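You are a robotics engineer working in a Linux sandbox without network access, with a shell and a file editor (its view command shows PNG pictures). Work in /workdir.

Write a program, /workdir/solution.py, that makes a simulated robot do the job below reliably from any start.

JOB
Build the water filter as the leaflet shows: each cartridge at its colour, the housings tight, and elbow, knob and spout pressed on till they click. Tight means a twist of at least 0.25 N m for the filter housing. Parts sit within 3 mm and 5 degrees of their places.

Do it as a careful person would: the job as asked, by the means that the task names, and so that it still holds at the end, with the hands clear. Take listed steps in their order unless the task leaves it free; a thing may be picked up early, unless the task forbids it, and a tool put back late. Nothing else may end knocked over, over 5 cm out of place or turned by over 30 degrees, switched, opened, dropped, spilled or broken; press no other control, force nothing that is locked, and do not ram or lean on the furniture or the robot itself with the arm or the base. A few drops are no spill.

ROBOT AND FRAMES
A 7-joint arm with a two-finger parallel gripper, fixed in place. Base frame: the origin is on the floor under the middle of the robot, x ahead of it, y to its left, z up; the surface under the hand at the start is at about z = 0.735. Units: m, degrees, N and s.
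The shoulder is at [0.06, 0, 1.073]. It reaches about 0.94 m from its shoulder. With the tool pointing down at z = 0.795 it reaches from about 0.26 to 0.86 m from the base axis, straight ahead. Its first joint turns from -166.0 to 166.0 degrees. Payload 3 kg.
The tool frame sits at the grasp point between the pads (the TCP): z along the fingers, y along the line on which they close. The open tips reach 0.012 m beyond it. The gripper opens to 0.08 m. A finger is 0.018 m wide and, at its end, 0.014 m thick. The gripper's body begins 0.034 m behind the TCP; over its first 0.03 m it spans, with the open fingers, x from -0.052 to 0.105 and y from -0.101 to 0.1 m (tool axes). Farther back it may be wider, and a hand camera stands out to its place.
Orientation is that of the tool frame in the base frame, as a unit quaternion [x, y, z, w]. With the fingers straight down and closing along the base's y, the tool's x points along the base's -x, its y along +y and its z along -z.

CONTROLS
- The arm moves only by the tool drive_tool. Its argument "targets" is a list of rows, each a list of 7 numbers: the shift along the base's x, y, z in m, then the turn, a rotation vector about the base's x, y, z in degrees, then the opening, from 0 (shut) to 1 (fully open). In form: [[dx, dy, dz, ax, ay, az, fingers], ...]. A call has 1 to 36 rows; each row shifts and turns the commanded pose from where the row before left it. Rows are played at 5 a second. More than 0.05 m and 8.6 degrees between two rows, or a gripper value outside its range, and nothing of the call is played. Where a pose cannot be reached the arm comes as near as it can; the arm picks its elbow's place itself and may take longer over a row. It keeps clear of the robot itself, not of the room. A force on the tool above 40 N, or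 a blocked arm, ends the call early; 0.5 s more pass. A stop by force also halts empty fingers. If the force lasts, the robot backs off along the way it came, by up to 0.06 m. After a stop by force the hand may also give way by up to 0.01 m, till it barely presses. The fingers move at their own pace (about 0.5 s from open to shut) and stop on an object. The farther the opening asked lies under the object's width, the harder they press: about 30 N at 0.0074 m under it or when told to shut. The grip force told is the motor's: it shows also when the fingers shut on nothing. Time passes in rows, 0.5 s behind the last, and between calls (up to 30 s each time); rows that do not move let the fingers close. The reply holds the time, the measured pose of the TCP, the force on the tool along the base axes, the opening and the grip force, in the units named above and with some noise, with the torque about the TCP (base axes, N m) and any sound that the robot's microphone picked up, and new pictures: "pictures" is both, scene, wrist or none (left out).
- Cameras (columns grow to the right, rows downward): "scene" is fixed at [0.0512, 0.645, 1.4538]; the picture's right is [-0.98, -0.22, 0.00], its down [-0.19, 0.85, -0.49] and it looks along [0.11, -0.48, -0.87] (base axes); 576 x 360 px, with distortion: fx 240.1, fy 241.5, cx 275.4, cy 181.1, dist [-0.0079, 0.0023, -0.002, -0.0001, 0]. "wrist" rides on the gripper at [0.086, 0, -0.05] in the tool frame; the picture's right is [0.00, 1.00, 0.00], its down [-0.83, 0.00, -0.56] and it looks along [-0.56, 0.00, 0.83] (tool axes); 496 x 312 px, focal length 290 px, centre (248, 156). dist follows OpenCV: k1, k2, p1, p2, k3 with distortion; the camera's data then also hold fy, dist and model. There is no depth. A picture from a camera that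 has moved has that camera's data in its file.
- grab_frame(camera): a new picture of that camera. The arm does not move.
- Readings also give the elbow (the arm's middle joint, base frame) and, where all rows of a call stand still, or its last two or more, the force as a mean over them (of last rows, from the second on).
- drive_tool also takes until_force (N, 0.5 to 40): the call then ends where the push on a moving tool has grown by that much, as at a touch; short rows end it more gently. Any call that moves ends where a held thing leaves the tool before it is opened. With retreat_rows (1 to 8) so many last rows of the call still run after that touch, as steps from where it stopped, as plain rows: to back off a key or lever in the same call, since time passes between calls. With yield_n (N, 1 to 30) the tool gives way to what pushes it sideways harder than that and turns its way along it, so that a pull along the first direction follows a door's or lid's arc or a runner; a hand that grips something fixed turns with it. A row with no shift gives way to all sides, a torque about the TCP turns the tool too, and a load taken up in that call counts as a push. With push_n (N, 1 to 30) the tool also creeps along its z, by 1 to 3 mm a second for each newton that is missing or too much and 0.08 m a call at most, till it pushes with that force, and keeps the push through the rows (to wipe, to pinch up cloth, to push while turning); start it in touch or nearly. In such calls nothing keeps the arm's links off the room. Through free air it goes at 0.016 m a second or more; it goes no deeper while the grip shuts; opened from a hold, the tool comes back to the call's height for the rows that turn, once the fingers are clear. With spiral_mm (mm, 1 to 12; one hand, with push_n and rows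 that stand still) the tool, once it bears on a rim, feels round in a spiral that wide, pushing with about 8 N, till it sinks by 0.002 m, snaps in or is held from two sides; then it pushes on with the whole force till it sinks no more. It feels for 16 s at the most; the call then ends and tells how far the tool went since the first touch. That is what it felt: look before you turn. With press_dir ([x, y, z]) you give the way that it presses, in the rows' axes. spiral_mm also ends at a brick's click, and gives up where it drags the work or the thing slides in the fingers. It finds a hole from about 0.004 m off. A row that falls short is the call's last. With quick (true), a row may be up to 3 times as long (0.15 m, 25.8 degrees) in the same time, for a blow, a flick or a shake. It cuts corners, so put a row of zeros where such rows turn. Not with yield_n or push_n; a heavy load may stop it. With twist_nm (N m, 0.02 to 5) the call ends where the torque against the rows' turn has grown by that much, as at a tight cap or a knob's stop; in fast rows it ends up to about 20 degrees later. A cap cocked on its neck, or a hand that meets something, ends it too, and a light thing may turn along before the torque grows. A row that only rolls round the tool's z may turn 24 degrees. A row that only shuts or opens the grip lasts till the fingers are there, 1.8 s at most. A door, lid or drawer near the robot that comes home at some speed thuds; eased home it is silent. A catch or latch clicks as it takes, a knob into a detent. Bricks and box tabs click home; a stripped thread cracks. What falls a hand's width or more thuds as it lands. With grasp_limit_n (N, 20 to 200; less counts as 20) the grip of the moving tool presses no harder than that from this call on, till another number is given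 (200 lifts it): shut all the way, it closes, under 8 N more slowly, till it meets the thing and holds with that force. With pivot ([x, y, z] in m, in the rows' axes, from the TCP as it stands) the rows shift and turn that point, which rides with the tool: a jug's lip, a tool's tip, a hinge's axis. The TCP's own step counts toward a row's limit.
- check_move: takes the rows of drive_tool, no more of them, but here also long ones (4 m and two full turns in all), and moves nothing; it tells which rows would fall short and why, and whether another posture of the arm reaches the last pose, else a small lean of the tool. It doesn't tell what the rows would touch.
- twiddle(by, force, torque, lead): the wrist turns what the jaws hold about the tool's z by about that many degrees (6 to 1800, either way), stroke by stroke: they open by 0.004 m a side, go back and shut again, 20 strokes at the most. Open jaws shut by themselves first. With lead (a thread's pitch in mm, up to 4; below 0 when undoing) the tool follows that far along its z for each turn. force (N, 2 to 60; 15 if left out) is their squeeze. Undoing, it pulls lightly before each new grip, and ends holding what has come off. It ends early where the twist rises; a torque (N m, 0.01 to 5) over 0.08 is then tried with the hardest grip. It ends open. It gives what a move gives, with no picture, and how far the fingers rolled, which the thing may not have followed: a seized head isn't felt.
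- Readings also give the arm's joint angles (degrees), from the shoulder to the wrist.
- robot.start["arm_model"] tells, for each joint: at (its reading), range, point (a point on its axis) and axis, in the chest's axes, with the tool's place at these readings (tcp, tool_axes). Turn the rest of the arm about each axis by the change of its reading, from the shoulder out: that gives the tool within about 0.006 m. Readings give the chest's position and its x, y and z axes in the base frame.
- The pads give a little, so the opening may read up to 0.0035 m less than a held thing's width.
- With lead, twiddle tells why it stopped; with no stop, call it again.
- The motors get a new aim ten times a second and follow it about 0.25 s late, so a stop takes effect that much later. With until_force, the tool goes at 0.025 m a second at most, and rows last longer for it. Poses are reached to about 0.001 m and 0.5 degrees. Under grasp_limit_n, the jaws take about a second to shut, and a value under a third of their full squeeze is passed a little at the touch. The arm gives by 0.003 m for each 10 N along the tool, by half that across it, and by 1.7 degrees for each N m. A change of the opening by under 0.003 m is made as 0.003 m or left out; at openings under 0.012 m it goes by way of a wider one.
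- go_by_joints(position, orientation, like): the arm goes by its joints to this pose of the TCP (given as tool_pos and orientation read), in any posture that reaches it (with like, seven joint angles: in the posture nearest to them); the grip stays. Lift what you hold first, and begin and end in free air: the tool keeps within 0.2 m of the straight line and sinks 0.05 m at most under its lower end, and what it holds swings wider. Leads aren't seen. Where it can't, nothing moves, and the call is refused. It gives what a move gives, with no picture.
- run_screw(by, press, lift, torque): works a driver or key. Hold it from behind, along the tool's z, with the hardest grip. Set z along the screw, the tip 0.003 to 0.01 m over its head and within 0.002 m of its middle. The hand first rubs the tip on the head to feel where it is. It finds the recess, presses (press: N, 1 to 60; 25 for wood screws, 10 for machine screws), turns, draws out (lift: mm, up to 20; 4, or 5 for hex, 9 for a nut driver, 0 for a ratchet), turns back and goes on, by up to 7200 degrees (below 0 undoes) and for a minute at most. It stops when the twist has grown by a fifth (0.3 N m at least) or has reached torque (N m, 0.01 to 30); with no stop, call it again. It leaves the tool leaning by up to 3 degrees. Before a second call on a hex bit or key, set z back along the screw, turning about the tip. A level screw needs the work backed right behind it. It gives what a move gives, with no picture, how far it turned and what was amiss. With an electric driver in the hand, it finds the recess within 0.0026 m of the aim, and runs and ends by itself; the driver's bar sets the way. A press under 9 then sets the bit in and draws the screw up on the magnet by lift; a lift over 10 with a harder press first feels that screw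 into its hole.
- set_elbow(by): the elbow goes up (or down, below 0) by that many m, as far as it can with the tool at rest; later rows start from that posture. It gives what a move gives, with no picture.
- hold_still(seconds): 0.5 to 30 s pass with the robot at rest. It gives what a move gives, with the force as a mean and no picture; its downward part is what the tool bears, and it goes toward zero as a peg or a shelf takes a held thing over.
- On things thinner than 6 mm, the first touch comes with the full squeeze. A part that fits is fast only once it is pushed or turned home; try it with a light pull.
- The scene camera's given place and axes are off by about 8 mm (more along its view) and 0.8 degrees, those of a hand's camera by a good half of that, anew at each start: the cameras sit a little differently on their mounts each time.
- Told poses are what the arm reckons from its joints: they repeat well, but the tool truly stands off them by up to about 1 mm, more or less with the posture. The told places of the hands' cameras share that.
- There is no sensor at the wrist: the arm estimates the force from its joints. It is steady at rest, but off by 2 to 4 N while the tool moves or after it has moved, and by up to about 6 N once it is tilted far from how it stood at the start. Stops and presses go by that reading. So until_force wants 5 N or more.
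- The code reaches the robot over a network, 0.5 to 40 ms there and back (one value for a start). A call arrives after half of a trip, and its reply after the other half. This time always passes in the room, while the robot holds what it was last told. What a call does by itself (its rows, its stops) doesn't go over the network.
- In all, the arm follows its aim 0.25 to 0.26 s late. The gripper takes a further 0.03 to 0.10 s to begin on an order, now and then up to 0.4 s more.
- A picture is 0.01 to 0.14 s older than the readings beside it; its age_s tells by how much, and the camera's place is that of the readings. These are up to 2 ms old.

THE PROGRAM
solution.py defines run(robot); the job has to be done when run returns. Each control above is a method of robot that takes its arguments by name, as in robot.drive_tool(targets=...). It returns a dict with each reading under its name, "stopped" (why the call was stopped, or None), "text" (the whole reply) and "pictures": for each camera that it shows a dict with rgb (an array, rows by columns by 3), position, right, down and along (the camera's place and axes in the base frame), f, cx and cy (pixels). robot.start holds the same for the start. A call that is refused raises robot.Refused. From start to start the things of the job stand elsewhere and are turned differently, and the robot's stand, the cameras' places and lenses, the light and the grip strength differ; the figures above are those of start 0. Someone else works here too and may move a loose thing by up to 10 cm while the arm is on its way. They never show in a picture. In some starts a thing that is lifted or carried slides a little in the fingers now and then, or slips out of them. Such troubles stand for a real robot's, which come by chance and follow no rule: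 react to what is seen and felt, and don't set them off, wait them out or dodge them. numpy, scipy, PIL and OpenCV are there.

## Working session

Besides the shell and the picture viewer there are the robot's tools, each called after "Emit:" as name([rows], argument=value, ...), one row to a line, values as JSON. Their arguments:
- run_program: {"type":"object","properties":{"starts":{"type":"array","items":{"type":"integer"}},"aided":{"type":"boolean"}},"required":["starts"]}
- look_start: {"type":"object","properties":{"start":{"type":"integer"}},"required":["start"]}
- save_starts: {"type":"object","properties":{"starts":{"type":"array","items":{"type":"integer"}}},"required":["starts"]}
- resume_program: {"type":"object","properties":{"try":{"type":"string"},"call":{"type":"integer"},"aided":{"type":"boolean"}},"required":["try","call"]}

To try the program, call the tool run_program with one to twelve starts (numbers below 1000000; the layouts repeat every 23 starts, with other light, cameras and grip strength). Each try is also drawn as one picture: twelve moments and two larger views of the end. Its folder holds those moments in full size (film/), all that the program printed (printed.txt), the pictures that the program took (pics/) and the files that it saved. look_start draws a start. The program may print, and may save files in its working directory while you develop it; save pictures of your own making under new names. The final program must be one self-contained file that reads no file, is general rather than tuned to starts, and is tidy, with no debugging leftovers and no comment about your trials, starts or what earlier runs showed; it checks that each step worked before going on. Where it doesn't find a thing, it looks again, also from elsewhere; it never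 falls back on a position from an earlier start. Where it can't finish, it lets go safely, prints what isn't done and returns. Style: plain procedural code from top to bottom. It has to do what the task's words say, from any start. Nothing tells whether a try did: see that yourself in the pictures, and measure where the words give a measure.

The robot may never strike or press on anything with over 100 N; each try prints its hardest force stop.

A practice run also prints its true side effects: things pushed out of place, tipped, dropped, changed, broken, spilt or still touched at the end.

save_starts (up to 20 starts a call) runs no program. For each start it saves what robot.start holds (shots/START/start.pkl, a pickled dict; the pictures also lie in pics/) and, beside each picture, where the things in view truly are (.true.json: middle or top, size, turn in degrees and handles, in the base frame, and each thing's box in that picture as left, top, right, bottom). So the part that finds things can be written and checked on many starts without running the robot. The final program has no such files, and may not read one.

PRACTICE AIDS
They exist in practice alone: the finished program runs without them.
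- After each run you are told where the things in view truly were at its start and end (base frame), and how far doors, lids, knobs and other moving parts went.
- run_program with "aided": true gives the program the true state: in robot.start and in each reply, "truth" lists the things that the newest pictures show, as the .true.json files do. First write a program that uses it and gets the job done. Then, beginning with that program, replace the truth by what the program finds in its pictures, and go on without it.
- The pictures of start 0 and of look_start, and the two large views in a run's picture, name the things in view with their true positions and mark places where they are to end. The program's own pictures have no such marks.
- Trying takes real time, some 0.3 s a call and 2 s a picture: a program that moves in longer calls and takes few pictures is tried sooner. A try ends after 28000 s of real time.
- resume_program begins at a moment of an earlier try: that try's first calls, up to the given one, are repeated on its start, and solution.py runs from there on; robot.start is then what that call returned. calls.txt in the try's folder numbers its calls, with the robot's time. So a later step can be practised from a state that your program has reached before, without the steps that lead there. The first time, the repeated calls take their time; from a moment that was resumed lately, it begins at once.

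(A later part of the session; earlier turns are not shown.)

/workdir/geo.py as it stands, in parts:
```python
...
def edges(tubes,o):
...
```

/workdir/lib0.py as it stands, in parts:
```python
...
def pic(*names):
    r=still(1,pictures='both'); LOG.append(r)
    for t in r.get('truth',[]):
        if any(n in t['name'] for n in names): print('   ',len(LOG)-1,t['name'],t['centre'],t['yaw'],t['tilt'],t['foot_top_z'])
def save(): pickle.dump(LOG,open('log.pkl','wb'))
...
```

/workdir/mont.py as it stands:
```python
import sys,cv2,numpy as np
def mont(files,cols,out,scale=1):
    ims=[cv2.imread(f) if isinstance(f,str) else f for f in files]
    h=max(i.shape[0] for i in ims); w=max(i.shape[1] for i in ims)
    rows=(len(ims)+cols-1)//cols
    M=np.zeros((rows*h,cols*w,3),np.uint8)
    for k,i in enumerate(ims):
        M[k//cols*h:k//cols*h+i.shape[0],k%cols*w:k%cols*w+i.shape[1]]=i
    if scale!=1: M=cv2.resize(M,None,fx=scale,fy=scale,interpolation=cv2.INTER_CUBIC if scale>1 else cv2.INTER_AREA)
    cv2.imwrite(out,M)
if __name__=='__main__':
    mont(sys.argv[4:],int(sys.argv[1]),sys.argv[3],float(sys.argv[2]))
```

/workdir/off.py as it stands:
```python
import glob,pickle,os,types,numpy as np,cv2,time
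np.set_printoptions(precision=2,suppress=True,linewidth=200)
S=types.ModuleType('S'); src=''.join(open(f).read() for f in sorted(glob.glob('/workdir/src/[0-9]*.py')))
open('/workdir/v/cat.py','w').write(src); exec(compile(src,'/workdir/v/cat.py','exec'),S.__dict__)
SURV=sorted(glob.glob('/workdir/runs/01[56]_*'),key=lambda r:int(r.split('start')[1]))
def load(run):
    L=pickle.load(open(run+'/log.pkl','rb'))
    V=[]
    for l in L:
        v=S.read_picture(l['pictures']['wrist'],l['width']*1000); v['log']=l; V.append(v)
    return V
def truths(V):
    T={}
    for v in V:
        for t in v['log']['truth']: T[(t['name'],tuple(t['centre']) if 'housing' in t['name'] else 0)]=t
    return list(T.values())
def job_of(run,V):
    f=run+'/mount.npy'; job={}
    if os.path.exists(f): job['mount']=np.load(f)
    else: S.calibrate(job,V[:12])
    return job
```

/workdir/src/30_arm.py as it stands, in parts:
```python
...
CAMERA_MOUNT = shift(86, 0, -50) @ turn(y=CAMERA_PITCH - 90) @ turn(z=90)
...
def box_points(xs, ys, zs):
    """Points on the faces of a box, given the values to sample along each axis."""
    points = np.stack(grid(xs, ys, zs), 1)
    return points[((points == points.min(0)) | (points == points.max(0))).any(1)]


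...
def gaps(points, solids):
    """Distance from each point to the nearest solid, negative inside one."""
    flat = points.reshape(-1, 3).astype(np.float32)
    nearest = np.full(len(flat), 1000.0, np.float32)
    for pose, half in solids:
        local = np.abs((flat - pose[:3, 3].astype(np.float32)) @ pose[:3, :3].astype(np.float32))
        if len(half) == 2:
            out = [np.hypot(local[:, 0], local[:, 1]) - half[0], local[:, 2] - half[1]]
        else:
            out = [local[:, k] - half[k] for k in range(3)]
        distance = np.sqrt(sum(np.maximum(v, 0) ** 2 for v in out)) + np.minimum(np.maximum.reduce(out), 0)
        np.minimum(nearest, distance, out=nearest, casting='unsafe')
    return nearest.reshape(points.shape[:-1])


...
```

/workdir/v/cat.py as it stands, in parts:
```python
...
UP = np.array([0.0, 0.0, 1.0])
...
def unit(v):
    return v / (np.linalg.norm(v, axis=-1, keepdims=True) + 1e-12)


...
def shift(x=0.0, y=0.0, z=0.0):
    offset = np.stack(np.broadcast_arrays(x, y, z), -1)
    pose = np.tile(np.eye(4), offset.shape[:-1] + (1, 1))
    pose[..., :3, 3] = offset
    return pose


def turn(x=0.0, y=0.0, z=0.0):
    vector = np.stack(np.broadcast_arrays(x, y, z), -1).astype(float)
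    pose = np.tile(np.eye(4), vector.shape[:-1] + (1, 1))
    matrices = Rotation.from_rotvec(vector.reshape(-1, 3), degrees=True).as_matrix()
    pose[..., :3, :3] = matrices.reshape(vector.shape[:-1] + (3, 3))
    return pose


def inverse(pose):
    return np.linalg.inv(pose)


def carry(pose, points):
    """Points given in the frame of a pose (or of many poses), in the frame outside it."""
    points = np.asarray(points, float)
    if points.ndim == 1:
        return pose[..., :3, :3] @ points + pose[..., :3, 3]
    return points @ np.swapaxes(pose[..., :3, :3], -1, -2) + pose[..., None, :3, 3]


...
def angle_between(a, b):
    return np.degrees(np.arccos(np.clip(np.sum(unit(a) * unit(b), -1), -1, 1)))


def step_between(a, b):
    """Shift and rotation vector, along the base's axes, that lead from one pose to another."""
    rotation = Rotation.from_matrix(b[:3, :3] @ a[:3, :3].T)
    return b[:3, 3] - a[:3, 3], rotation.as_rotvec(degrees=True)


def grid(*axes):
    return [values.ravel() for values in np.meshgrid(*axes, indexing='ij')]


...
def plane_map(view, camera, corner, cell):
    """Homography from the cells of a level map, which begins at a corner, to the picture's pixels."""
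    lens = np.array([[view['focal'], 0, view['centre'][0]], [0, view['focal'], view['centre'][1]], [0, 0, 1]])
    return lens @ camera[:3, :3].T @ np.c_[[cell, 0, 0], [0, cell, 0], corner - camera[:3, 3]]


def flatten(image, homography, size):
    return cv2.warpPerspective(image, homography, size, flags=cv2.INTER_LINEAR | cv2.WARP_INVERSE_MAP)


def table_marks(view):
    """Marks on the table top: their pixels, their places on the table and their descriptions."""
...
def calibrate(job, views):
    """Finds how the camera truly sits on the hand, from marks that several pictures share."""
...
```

```bash
cd /workdir; python3 ba.py runs/005_start3/log.pkl; python3 ba.py runs/015_start3/log.pkl;  python3 ba.py runs/015_start14/log.pkl; cat > t1.py <<'E'
from off import *
from mont import mont
V=load('runs/015_start14'); ims=[]
job={}; S.calibrate(job,V)
for v in V[1:10]:
    H=S.plane_map(v,v['told']@job['mount'],np.array([300,-100,747.]),1.4)
    im=S.flatten(v['rgb'],H,(560,560))[:,:,::-1].copy()
    px,pl,d=S.table_marks(v)
    for p in px:
        q=np.linalg.inv(H)@[*p,1]; cv2.circle(im,(int(q[0]/q[2]),int(q[1]/q[2])),2,(0,255,0))
    ims.append(im)
mont(ims[:6],3,'v/a.png')
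E
python3 t1.py
```

```text
8912
[-0.59 -3.44  2.7 ] [-0.395 -0.015 -0.33 ] [] 0.39771283178382866 3365 [0.09068875 0.10173347 0.0627451  0.30051591 0.23054454 0.19817082]
[-0.51 -3.43  2.86] [-0.393 -0.027 -0.327] [-0.00062228] 0.3945878780571219 3366 [0.10546877 0.10300654 0.15670328 0.30328683 0.27013639 0.20127662
 0.5741305 ]
1045
[-0.74 -2.6   2.11] [-0.27  -0.016 -0.285] [] 0.5694947738335218 372 [0.0573396  0.22384974 0.38473461 0.30772028 0.21694487 0.43763224]
[-0.78 -2.39  1.76] [-0.234 -0.012 -0.284] [0.00171017] 0.552148931762997 368 [0.06229839 0.27051934 0.46230943 0.55517648 0.22024129 0.43030726
 1.23650178]
551
[ 2.56  0.24 12.63] [-0.38  -0.04  -0.236] [] 0.45582204426430056 215 [0.28212368 0.31982381 0.54730175 0.62470866 0.61334182 0.44181878]
[ 2.53 -0.05 11.73] [-0.418 -0.033 -0.24 ] [0.00252579] 0.43357807575915486 213 [0.29461    0.2414426  0.72227303 0.41187912 0.63504254 0.45084314
 1.29319146]
```

View /workdir/v/a.png

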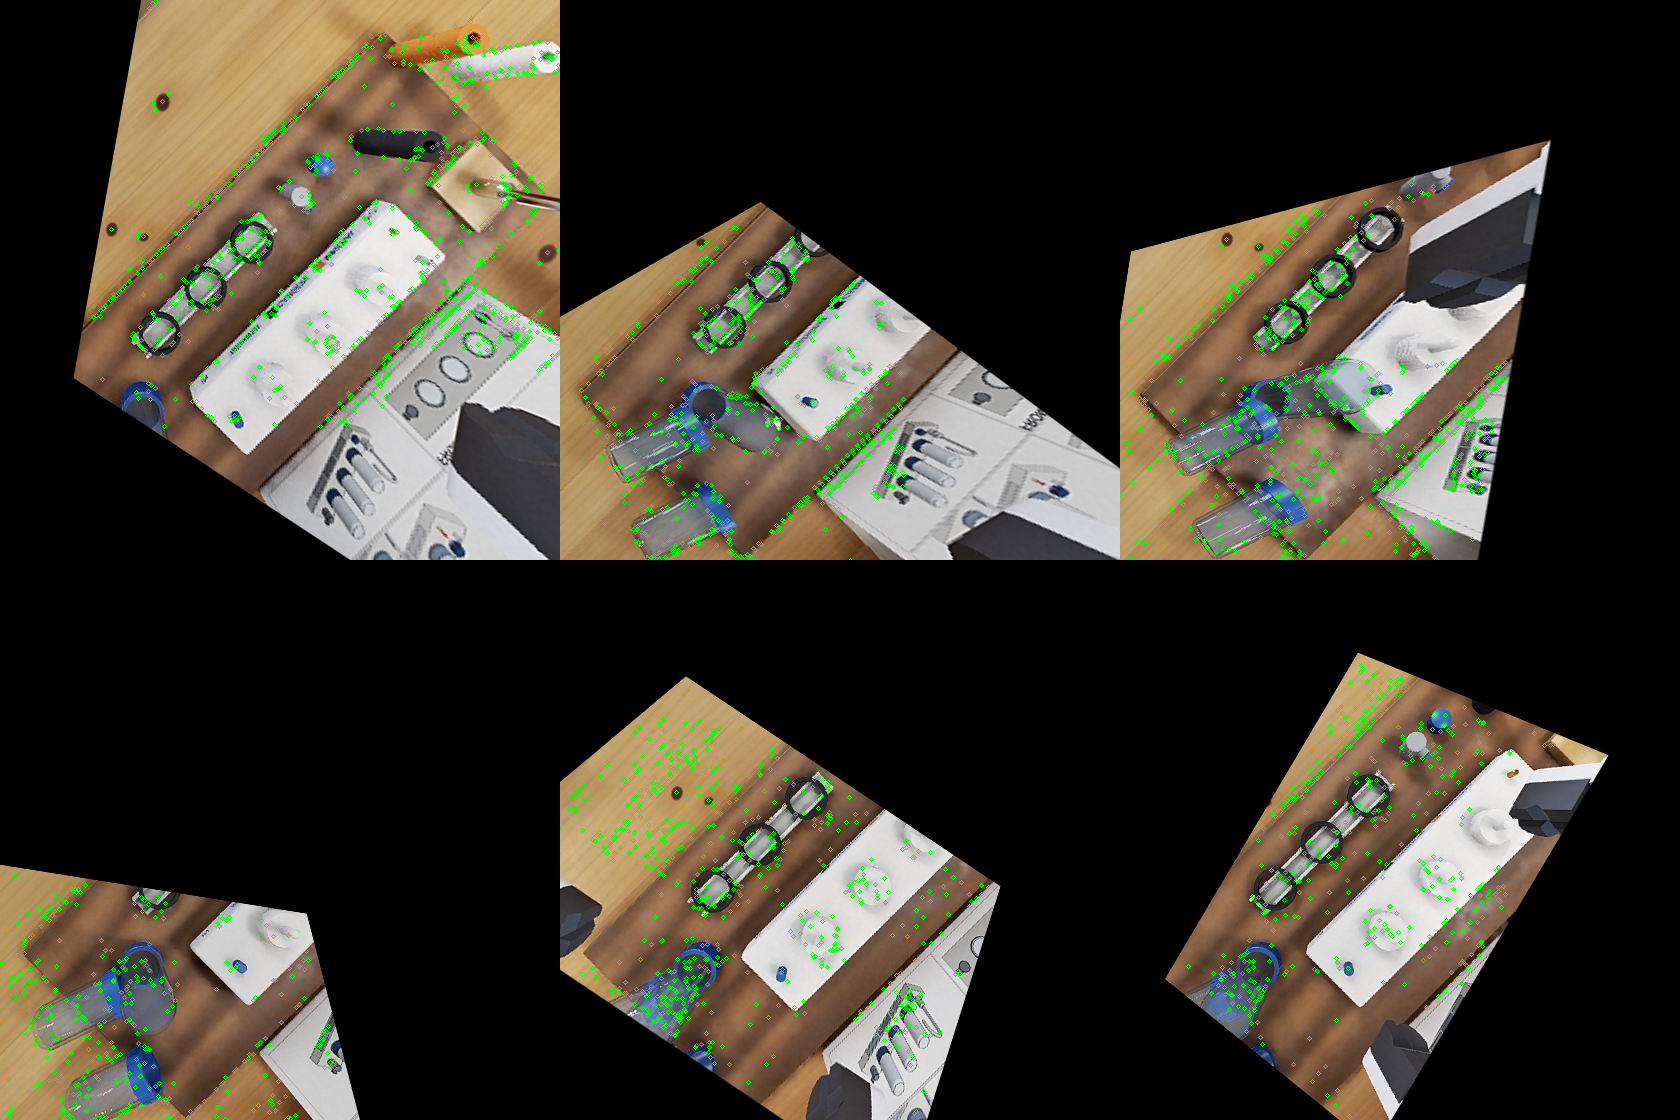

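```bash
cd /workdir
cat > src/20_parts.py <<'E'
# ---------------------------------------------------------------------------- the things

TABLE = 735.0
BOARD = 747.0
SLAB = 34.0
BOSS_TOP = 52.0
BOSSES = (-90.0, 0.0, 90.0)


def tube(start, end, radius, colour, bore=0.0, edges='sides foot top'):
    """A cylinder; edges names those of its outlines that show well in a picture."""
    start, end = np.array(start, float), np.array(end, float)
    swing = unit(np.cross(UP, end - start)) * angle_between(UP, end - start)
    return {'pose': shift(*(start + end) / 2) @ turn(*swing), 'half': (radius, np.linalg.norm(end - start) / 2),
            'bore': bore, 'colour': colour, 'edges': edges}


def post(x, y, low, high, radius, colour, **details):
    return tube((x, y, low), (x, y, high), radius, colour, **details)


def block(middle, half, colour, rounding=0.0):
    return {'pose': shift(*middle), 'half': half, 'rounding': rounding, 'colour': colour, 'edges': 'outline'}


def spout_shape():
    arc = [(0, -35 + 35 * np.cos(a), 130 + 35 * np.sin(a)) for a in np.radians(np.arange(0, 180, 20))]
    line = [(0, 0, 38)] + arc + [(0, -70, 130), (0, -70, 111)]
    return [post(0, 0, 0, 30, 12.5, 'chrome', edges='sides foot')] + [
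        tube(a, b, 5, 'chrome', edges='sides') for a, b in zip(line, line[1:])]


SHAPES = {
    'board': [block((0, 0, -6), (360, 165, 6), 'walnut')],
    'base': [block((0, 0, 17), (185, 50, 17), 'white', rounding=5),
             post(-157, 0, SLAB, 47, 6, 'blue', edges='sides top'),
             post(157, -27, SLAB, 44, 3.7, 'brass', edges='sides top'),
             post(157, 24, SLAB, 52, 5, 'chrome', edges=''),
             *[post(x, 0, SLAB, BOSS_TOP, 21, 'white', edges='') for x in BOSSES],
             *[post(x, 0, BOSS_TOP, 72, 5.7, 'white', edges='') for x in BOSSES]],
    'rest': [block((0, 0, 6), (125, 16, 6), 'white')],
    'stand': [block((0, 0, 6), (45, 45, 6), 'pine'), post(0, 0, 12, 30, 5, 'pine', edges='')],
    'seal': [post(0, 0, 0, 6, 28.3, 'black', bore=22.5, edges='foot top bore')],
    'sediment': [post(0, 0, 0, 97.5, 17.3, 'white', bore=7.5, edges='sides foot top bore')],
    'carbon': [post(0, 0, 0, 97.5, 17.3, 'black', bore=7.5)],
    'mineral': [post(0, 0, 0, 97.5, 17.3, 'orange', bore=7.5, edges='sides foot top bore')],
    'housing': [post(0, 0, 0, 19.3, 28.8, 'blue', bore=23),
                post(0, 0, 19.3, 112, 26.8, 'clear', edges='sides'),
                post(0, 0, 112, 121, 22, 'clear', edges='')],
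    'elbow': [post(0, 0, 0, 31, 13, 'grey'),
              tube((-20.2, 0, 23.6), (-12, 0, 23.6), 6.5, 'grey', edges='sides'),
              tube((-23.9, 0, 23.6), (-20.2, 0, 23.6), 7, 'blue')],
    'knob': [post(0, 0, 0, 14, 13, 'blue', edges='sides foot'), post(0, 0, 14, 17, 13.5, 'blue', edges='top')],
    'spout': spout_shape(),
}


def new_thing(kind, pose):
    return {'kind': kind, 'pose': pose, 'fitted': False}


def solids_of(things):
    return [dict(piece, pose=thing['pose'] @ piece['pose']) for thing in things for piece in SHAPES[thing['kind']]]


E
cat > src/50_pictures.py <<'E'
# ---------------------------------------------------------------------------- pictures


def read_picture(reply):
    """The wrist picture of a reply, the tool's pose, and a mask of the pixels that the fingers leave free."""
    picture = reply['pictures']['wrist']
    axes = np.eye(4)
    axes[:3, :3] = Rotation.from_matrix(np.array([picture[axis] for axis in ('right', 'down', 'along')]).T).as_matrix()
    tool = axes @ inverse(CAMERA_MOUNT)
    tool[:3, 3] = 1000 * np.array(reply['tool_pos'])
    rgb = np.asarray(picture['rgb'], np.float32) / 255
    view = {'rgb': rgb, 'tool': tool, 'focal': picture['f'], 'centre': np.array([picture['cx'], picture['cy']]) - 0.5,
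            'free': np.ones(rgb.shape[:2], np.float32)}
    for side in (-1, 1):
        corners = box_points((-12, 12), side * (500 * reply['gripper_width'] + np.array([-5, 24])), (-20, 14))
        paint(view['free'], project(view, CAMERA_MOUNT, corners), 0)
    return view


def paint(image, pixels, value):
    cv2.fillConvexPoly(image, cv2.convexHull(np.round(np.clip(pixels, -2e4, 2e4)).astype(np.int32)), value)


def camera_of(job, view):
    return view['tool'] @ job['mount']


def project(view, camera, points):
    local = (points - camera[:3, 3]) @ camera[:3, :3]
    return local[..., :2] / np.maximum(local[..., 2:], 1.0) * view['focal'] + view['centre']


def sample(image, pixels):
    """Values of an image between its pixels; zero outside it."""
    flat = pixels.reshape(-1, 2)
    rows = np.resize(flat, (len(flat) // 1000 + 1, 1000, 2)).astype(np.float32)
    values = cv2.remap(image, rows, None, cv2.INTER_LINEAR).reshape((-1,) + image.shape[2:])
    return values[:len(flat)].reshape(pixels.shape[:-1] + image.shape[2:])


def slab_span(origin, directions, half):
    directions = np.where(np.abs(directions) < 1e-9, 1e-9, directions)
    a, b = (-half - origin) / directions, (half - origin) / directions
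    return np.minimum(a, b), np.maximum(a, b)


def round_span(origin, directions, radius):
    a, b = np.sum(directions ** 2, 1) + 1e-12, directions @ origin
    square = b * b - a * (origin @ origin - radius ** 2)
    root = np.sqrt(np.maximum(square, 0))
    return np.where(square > 0, (-b - root) / a, np.inf), np.where(square > 0, (-b + root) / a, -np.inf)


def hidden(eye, points, solids, swell):
    """Which points lie behind one of the solids, each taken larger by swell."""
    behind = np.zeros(len(points), bool)
    for solid in solids:
        origin = (eye - solid['pose'][:3, 3]) @ solid['pose'][:3, :3]
        directions = (points - eye) @ solid['pose'][:3, :3]
        half = np.array(solid['half']) + swell - solid.get('rounding', 0) / 3
        if len(half) == 3:
            enter, leave = slab_span(origin, directions, half)
            enter, leave = enter.max(1), leave.min(1)
        else:
            enter, leave = slab_span(origin[2], directions[:, 2], half[1])
            first, last = round_span(origin[:2], directions[:, :2], half[0])
            enter, leave = np.maximum(enter, first), np.minimum(leave, last)
            if solid['bore']:
                first, last = round_span(origin[:2], directions[:, :2], solid['bore'] - swell)
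                enter = np.where((first <= enter) & (last > enter), last, enter)
        behind |= (enter < leave) & (enter < 1) & (leave > 0)
    return behind


def outline(solid, eye):
    """Points on the edges that a solid shows to an eye, and the way in which each edge runs."""
    eye = carry(inverse(solid['pose']), eye)
    points, runs = [np.zeros((0, 3))], [np.zeros((0, 3))]
    if len(solid['half']) == 3:
        rounding, axes = solid['rounding'], np.eye(3)
        half = np.array(solid['half']) - rounding
        for k, a, b in zip(*grid(range(3), (-1, 1), (-1, 1))):
            faces = np.array([a * axes[k - 1], b * axes[k - 2]])
            corner = faces.sum(0) * half
            if half[k] > 8 and np.prod(faces @ (eye - corner) - rounding) < 0:
                out = unit(np.cross(axes[k], eye - corner))
                along = np.linspace(-0.92, 0.92, int(half[k] / 5) + 2)[:, None] * half[k] * axes[k]
                points.append(corner + rounding * out * np.sign(out @ faces.sum(0)) + along)
                runs.append(np.tile(axes[k], (len(along), 1)))
    else:
        radius, half = solid['half']
        if 'sides' in solid['edges'] and np.hypot(*eye[:2]) > 1.5 * radius:
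            heights = np.linspace(-0.8, 0.8, int(half / 2) + 2) * half
            for sign in (-1, 1):
                angle = np.arctan2(eye[1], eye[0]) + sign * np.arccos(radius / np.hypot(*eye[:2]))
                points.append([radius * np.cos(angle), radius * np.sin(angle), 0] + heights[:, None] * UP)
                runs.append(np.tile(UP, (len(heights), 1)))
        for name, height in (('foot', -half), ('top', half)):
            for rim in (radius, solid['bore'])[:1 + ('bore' in solid['edges'])] * (name in solid['edges']):
                angle = np.linspace(0, 2 * np.pi, int(rim) + 14, endpoint=False)
                points.append(np.c_[rim * np.cos(angle), rim * np.sin(angle), np.full(len(angle), height)])
                runs.append(np.c_[-np.sin(angle), np.cos(angle), 0 * angle])
    return carry(solid['pose'], np.vstack(points)), np.vstack(runs) @ solid['pose'][:3, :3].T


def visible_outline(thing, others, view, camera):
    own = solids_of([thing])
    points, runs = map(np.vstack, zip(*[outline(solid, camera[:3, 3]) for solid in own]))
    pixels = project(view, camera, points)
    inside = (np.abs(pixels - view['centre']) < view['centre'] - 4).all(1) & (sample(view['free'], pixels) > 0.99)
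    points, runs = points[inside], runs[inside]
    if len(points):
        covers = [solid for solid in others if gaps(points[0] + np.linspace(0, 1, 8)[:, None] * (camera[:3, 3] - points[0]),
                                                    [solid]).min() < np.ptp(points, axis=0).sum() + 40]
        clear = ~hidden(camera[:3, 3], points, own, -0.3) & ~hidden(camera[:3, 3], points, covers, 1.0)
        points, runs = points[clear], runs[clear]
    return points, runs


def find_edges(view, camera, points, runs, window):
    """Offset in pixels from each model edge to the picture's edge near it, its weight, and its gradient in space."""
    pixels = project(view, camera, points)
    normals = unit(project(view, camera, points + 0.1 * runs) - pixels)[:, ::-1] * [1, -1]
    offsets = np.arange(-window - 1, window + 1.01, 0.25)
    profile = sample(view['rgb'], pixels[:, None] + offsets[:, None] * normals[:, None])
    slope = np.linalg.norm(profile[:, 6:] - profile[:, :-6], axis=2)
    offsets = offsets[3:-3]
    peaks = (slope[:, 1:-1] >= slope[:, :-2]) & (slope[:, 1:-1] >= slope[:, 2:])
    best = np.argmax(peaks * slope[:, 1:-1] * np.exp(-0.5 * (offsets[1:-1] / window) ** 2), 1) + 1
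    rows = np.arange(len(points))
    strength = slope[rows, best] * peaks[rows, best - 1]
    crest = np.maximum(slope - 0.7 * slope[rows, best, None], 0) * (np.abs(offsets - offsets[best, None]) < 1.1) + 1e-9
    local = (points - camera[:3, 3]) @ camera[:3, :3]
    gradient = np.c_[normals, -np.sum(normals * local[:, :2], 1) / local[:, 2]] * view['focal'] / local[:, 2:]
    return crest @ offsets / crest.sum(1), np.clip((strength - 0.025) / 0.08, 0, 1), gradient @ camera[:3, :3].T


def leverage(frame, points, gradient):
    """How far edges move in the picture for a shift along, and a turn about, each axis of a frame."""
    turning = np.radians(np.cross(points - frame[:3, 3], gradient))
    return np.c_[gradient @ frame[:3, :3], turning @ frame[:3, :3]]


def nudge(values):
    return shift(*values[:3]) @ turn(*values[3:])


def fit(job, views, things, leeway, windows=(5, 3, 2, 1.5, 1.5), frames=None, mount_leeway=1e-3):
    """Moves things, and if allowed the camera on its mount, till their outlines lie on the pictures' edges.

    leeway tells how far each is expected to shift along and turn about the axes of its frame.
    Returns for each thing the share of its visible outline that has found an edge.
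    """
    frames = frames or [shift(*solids_of([thing])[0]['pose'][:3, 3]) for thing in things]
    starts, mount = [thing['pose'] for thing in things], job['mount']
    stiffness = 1 / np.r_[np.tile(leeway, len(things)), mount_leeway * np.array([1, 1, 1, 0.12, 0.12, 0.12])] ** 2
    values = np.zeros(len(stiffness))
    for window in windows:
        blocks, owners = [], []
        for index, thing in enumerate(things):
            others = solids_of([other for other in job['things'] if other is not thing and other['kind'] != 'board'])
            for view in views:
                camera = camera_of(job, view)
                points, runs = visible_outline(thing, others, view, camera)
                if len(points) > 5:
                    offset, weight, gradient = find_edges(view, camera, points, runs, window)
                    rows = np.zeros((len(points), len(values)))
                    rows[:, 6 * index:6 * index + 6] = leverage(frames[index] @ shift(*values[6 * index:][:3]), points, gradient)
                    rows[:, -6:] = -leverage(camera, points, gradient)
                    blocks.append(np.c_[rows, offset, weight])
                    owners += [index] * len(points)
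        if not blocks:
            return [0.0] * len(things)
        table = np.vstack(blocks)
        rows, offset, weight = table[:, :-2], table[:, -2], table[:, -1]
        step = np.zeros(len(values))
        for _ in range(8):
            trust = weight / (1 + ((offset - rows @ step) / (window / 3)) ** 2)
            step = np.linalg.solve(rows.T * trust @ rows + np.diag(stiffness), rows.T @ (trust * offset) - stiffness * values)
        values += step
        job['mount'] = mount @ nudge(values[-6:])
        for index, thing in enumerate(things):
            thing['pose'] = frames[index] @ nudge(values[6 * index:][:6]) @ inverse(frames[index]) @ starts[index]
    job['dbg'] = (rows, trust, offset - rows @ step, owners, stiffness)
    found = (np.abs(offset - rows @ step) < 0.9) & (weight > 0.2)
    return [found[np.array(owners) == index].sum() / max(owners.count(index), 20) for index in range(len(things))]


E
python3 - <<'E'
s=open('/workdir/src/30_arm.py').read()
s=s.replace("""    for pose, half in solids:
""","""    for solid in solids:
        pose, half = solid['pose'], solid['half']
""")
open('/workdir/src/30_arm.py','w').write(s)
s=open('/workdir/off.py').read()
s=s.replace("v=S.read_picture(l['pictures']['wrist'],l['width']*1000); v['log']=l","v=S.read_picture(dict(l,gripper_width=l['width'])); v['log']=l")
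s+='''
KIND={'filter base':'base','housing seal':'seal','sediment cartridge':'sediment','carbon cartridge':'carbon','mineral cartridge':'mineral','filter housing':'housing','spout':'spout','tap knob':'knob','inlet elbow':'elbow','seal rest':'rest','walnut pastry board':'board'}
MID={'base':(0,0,36),'seal':(0,0,3),'sediment':(0,0,49),'carbon':(0,0,49),'mineral':(0,0,49),'housing':(0,0,61),'spout':(0,-31,85.5),'knob':(0,0,9.5),'elbow':(-5.5,0,16),'rest':(0,0,6),'board':(0,0,-6)}
def true_thing(t):
    k=KIND[t['name']]; R=S.turn(z=t['yaw'])@(S.turn(y=t['tilt']) if k!='spout' else S.turn(x=t['tilt']))
    return S.new_thing(k,S.shift(*np.array(t['centre'])*1000)@R@S.shift(*-np.array(MID[k])))
def true_things(V): return [true_thing(t) for t in truths(V)]
def centre(th): return S.carry(th['pose'],MID[th['kind']])
def overlay(job,v,things,zoom=2,crop=None):
    im=cv2.resize((v['rgb'][:,:,::-1]*255).astype(np.uint8),None,fx=zoom,fy=zoom,interpolation=cv2.INTER_CUBIC); cam=S.camera_of(job,v)
    for th in things:
        P,_=S.visible_outline(th,S.solids_of([o for o in job['things'] if o is not th and o['kind']!='board']),v,cam)
        for q in (S.project(v,cam,P)+.5)*zoom-.5: cv2.circle(im,tuple(np.round(q*8).astype(int)),7,(0,255,0),-1,cv2.LINE_AA,3)
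    if crop:
        c=S.project(v,cam,centre(things[0]))*zoom; im=cv2.getRectSubPix(im,(crop,crop),tuple(c))
    return cv2.rotate(im,cv2.ROTATE_180)
from mont import mont
'''
open('/workdir/off.py','w').write(s)
E
cat > t_cal.py <<'E'
from off import *
def cal(V,T):
    job={'mount':S.CAMERA_MOUNT,'things':[dict(t) for t in T]}
    th=[t for t in job['things'] if t['kind'] in('base','seal','knob','carbon','mineral','sediment')]
    q=S.fit(job,V,th[:1],[10,10,5,.1,.1,2],(10,8,6),mount_leeway=5)
    q=S.fit(job,V,th,[10,10,5,1,1,2],(5,3,2,1.5,1.5),mount_leeway=5)
    return job,th,q,np.r_[S.step_between(np.eye(4),S.inverse(S.CAMERA_MOUNT)@job['mount'])]
for run in SURV:
    V=load(run); T=sorted(true_things(V),key=lambda t:t['kind']); t0=time.time()
    job,th,q,m=cal(V,T); t0=time.time()-t0; np.save(run+'/mount.npy',job['mount'])
    e=np.array([centre(a)-centre(b) for a,b in zip(job['things'],T) if any(a is x for x in th)])
    print(run[-7:],m,'half',cal(V[::2],T)[3]-cal(V[1::2],T)[3],'err',e.mean(0),e.std(0),np.array(q),round(t0,1))
mont([overlay(job,v,job['things']) for v in V[3:7]],2,'v/a.png')
E
python3 t_cal.py
```

```text
Traceback (most recent call last):
  File "/workdir/t_cal.py", line 9, in <module>
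    V=load(run); T=sorted(true_things(V),key=lambda t:t['kind']); t0=time.time()
                          ~~~~~~~~~~~^^^
  File "/workdir/off.py", line 28, in true_things
    def true_things(V): return [true_thing(t) for t in truths(V)]
                                ~~~~~~~~~~^^^
  File "/workdir/off.py", line 26, in true_thing
    k=KIND[t['name']]; R=S.turn(z=t['yaw'])@(S.turn(y=t['tilt']) if k!='spout' else S.turn(x=t['tilt']))
      ~~~~^^^^^^^^^^^
KeyError: 'leaflet'
```

View /workdir/v/a.png

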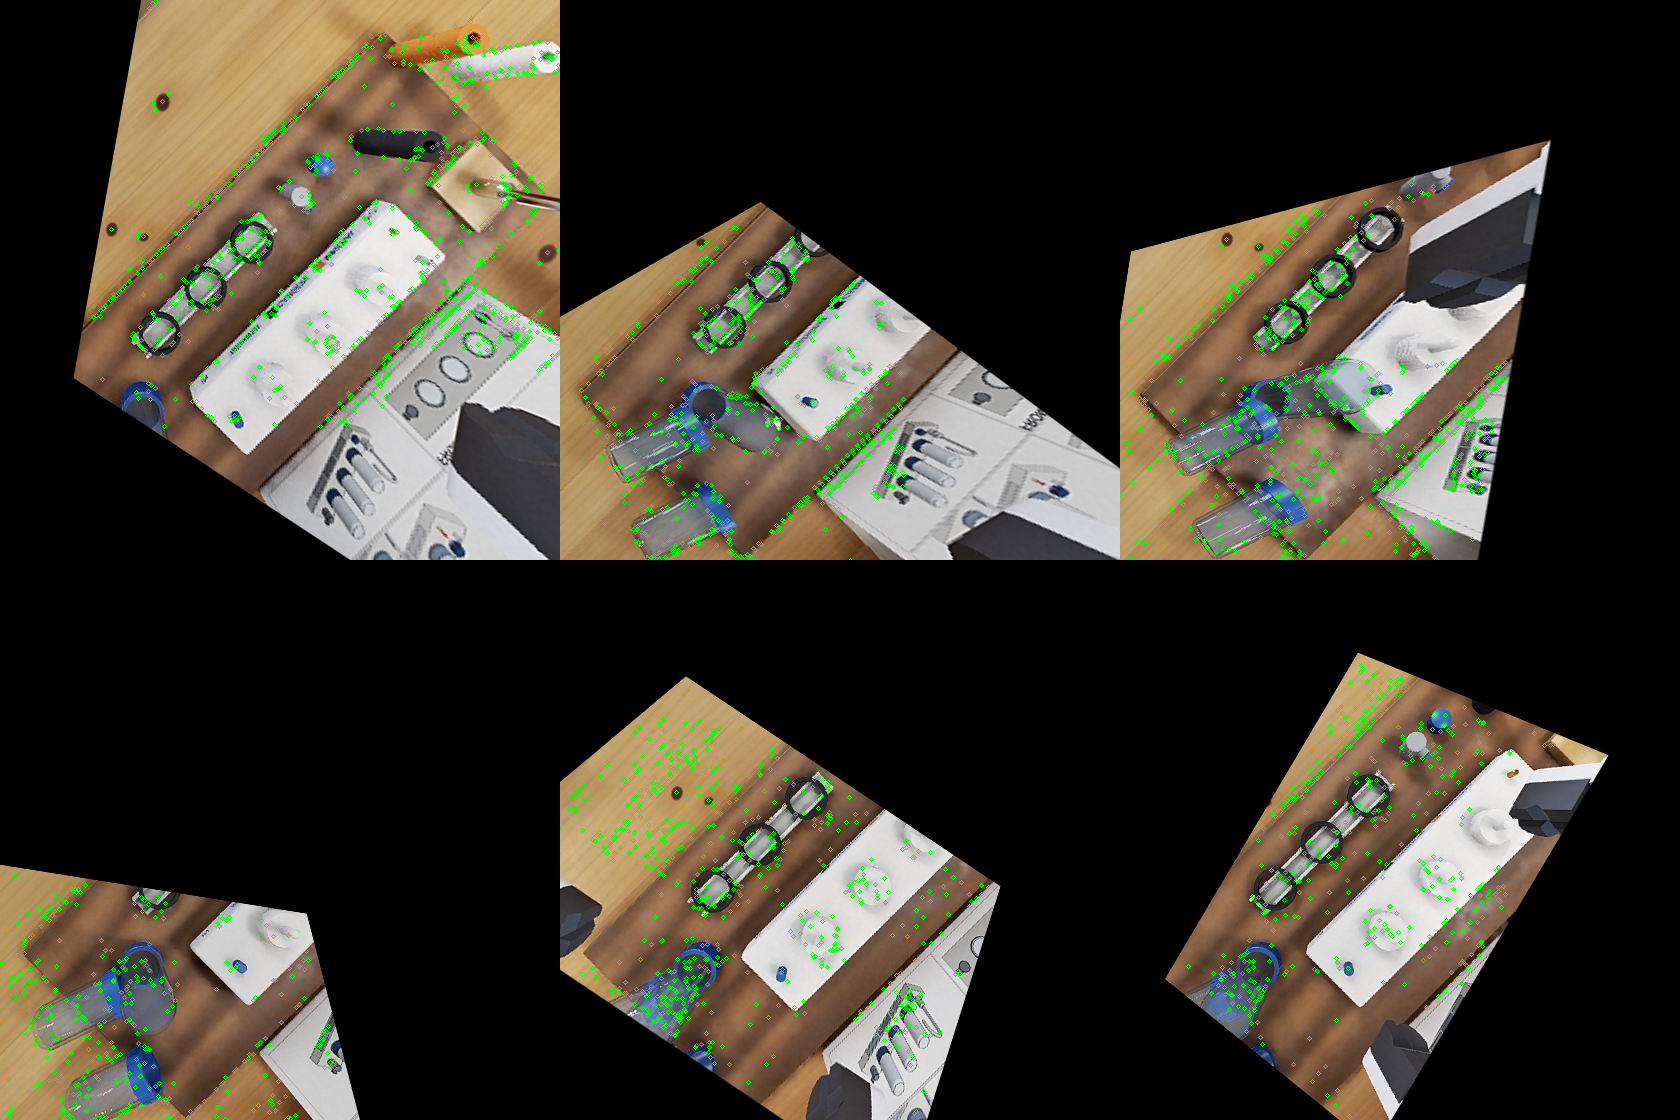

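```bash
cd /workdir; python3 - <<'E'
s=open('off.py').read()
s=s.replace("'walnut pastry board':'board'}","'walnut pastry board':'board','spout stand':'stand'}").replace("'board':(0,0,-6)}","'board':(0,0,-6),'stand':(0,0,15)}").replace("for t in truths(V)]","for t in truths(V) if t['name'] in KIND]")
open('off.py','w').write(s)
from off import *
for r in SURV[:4]: print([(t['name'],t['centre'],t['size'],t['yaw'],t['tilt'],t['foot_top_z']) for t in truths(load(r)) if t['name'] not in KIND or 'stand' in t['name']])
E
python3 t_cal.py
```

```text
[('leaflet', [0.813, 0.657, 0.868], [0.42, 0.193, 0.265], -45.0, 0, [0.735, 1.0]), ('spout stand', [0.877, 0.311, 0.762], [0.09, 0.09, 0.031], -45.0, 0, [0.747, 0.778])]
[('leaflet', [0.813, 0.657, 0.868], [0.42, 0.193, 0.265], -45.0, 0, [0.735, 1.0]), ('spout stand', [0.875, 0.302, 0.762], [0.09, 0.09, 0.031], -46.0, 0, [0.747, 0.778])]
[('leaflet', [0.813, 0.657, 0.868], [0.42, 0.193, 0.265], -45.0, 0, [0.735, 1.0]), ('spout stand', [0.877, 0.311, 0.762], [0.09, 0.09, 0.031], -45.0, 0, [0.747, 0.778])]
[('leaflet', [0.94, -0.11, 0.868], [0.42, 0.193, 0.265], -90.0, 0, [0.735, 1.0]), ('spout stand', [0.725, -0.407, 0.762], [0.09, 0.09, 0.031], -91.0, 0, [0.747, 0.778])]
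_start0 [ 1.65  3.9   2.74  0.63 -0.06 -0.42] half [-0.36 -1.35  0.09 -0.18  0.07 -0.01] err [ 0.75 -0.74  0.36] [1.35 0.48 0.45] [0.92 0.99 0.95 0.14 0.85 0.86 0.89 0.9 ] 1.3
_start1 [ 1.45  1.52  6.83 -0.04  0.2   0.04] half [-0.1   0.23  0.62  0.08  0.02 -0.07] err [-0.02 -1.38 -0.88] [0.59 0.33 0.34] [0.9  0.95 0.94 0.9  0.82 0.83 0.83 0.9 ] 1.2
_start2 [-0.28  2.82 -1.7  -0.33  0.01 -0.5 ] half [-0.54 -0.63 -1.01 -0.16  0.1  -0.01] err [-0.62  0.72  0.68] [0.35 0.24 0.42] [0.89 0.96 0.94 0.9  0.88 0.87 0.89 0.92] 1.2
_start3 [-0.3  -1.99  1.5  -0.24  0.02 -0.27] half [-0.34 -0.11  0.82  0.07  0.07 -0.06] err [-0.12 -0.15  0.49] [0.29 0.32 0.7 ] [0.92 0.96 0.94 0.93 0.78 0.8  0.81 0.91] 1.3
_start4 [-0.42  3.46  3.86 -0.46 -0.15  0.3 ] half [-0.38 -0.9   0.37 -0.08  0.02 -0.01] err [-0.17 -0.33 -0.04] [0.18 0.33 0.66] [0.92 0.96 0.94 0.92 0.83 0.85 0.88 0.92] 1.3
_start9 [-2.64  2.44 -4.01  0.06 -0.39  0.18] half [ 0.68 -1.    1.25 -0.05 -0.06 -0.04] err [0.66 0.29 1.36] [1.98 0.89 2.26] [0.92 0.14 0.95 0.24 0.84 0.84 0.86 0.25] 1.2
start10 [ 1.76 -0.38  6.85  0.21  0.22  0.31] half [-0.31 -2.07  1.27 -0.16  0.02 -0.05] err [0.99 0.15 0.19] [1.67 2.05 1.18] [0.93 0.05 0.94 0.93 0.72 0.71 0.73 0.17] 1.2
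start11 [ 8.23  0.84  2.28 -0.34 -0.54  0.14] half [ 0.41  0.07  1.33  0.1  -0.07 -0.04] err [-0.16  0.35  0.57] [0.22 0.32 0.33] [0.91 0.95 0.95 0.9  0.86 0.88 0.87 0.91] 1.2
start13 [-3.91  0.75  2.69 -0.15 -0.    0.35] half [ 0.08 -0.55  0.27 -0.04 -0.03  0.05] err [0.15 1.35 0.9 ] [0.47 0.69 0.99] [0.91 0.97 0.95 0.18 0.84 0.87 0.88 0.27] 1.2
start14 [ 2.44  1.86  9.84 -0.39  0.03 -0.16] half [-0.26 -1.27 -0.46 -0.15  0.02 -0.04] err [0.24 0.43 0.51] [0.29 0.3  0.33] [0.9  0.98 0.95 0.97 0.87 0.88 0.89 0.96] 1.4
start15 [ 1.68  2.53  1.81 -0.3   0.14  0.43] half [ 0.09 -1.04  1.37 -0.03  0.01 -0.08] err [-0.11  0.36  0.64] [0.37 0.26 0.46] [0.92 0.95 0.94 0.95 0.84 0.84 0.87 0.96] 1.3
start18 [ 3.66 -1.8   1.83  0.14  0.13  0.29] half [-0.19 -0.5   0.34 -0.06  0.03 -0.07] err [ 0.46 -0.3   0.08] [0.41 0.32 0.42] [0.93 0.98 0.95 0.98 0.88 0.82 0.86 0.97] 1.3
start20 [ 0.95  3.19 -2.48  0.5   0.35  0.29] half [-0.18 -1.19  3.34  0.05  0.05 -0.11] err [ 0.96  0.49 -0.29] [0.19 0.32 0.71] [0.89 0.97 0.94 0.93 0.85 0.84 0.89 0.97] 1.3
```

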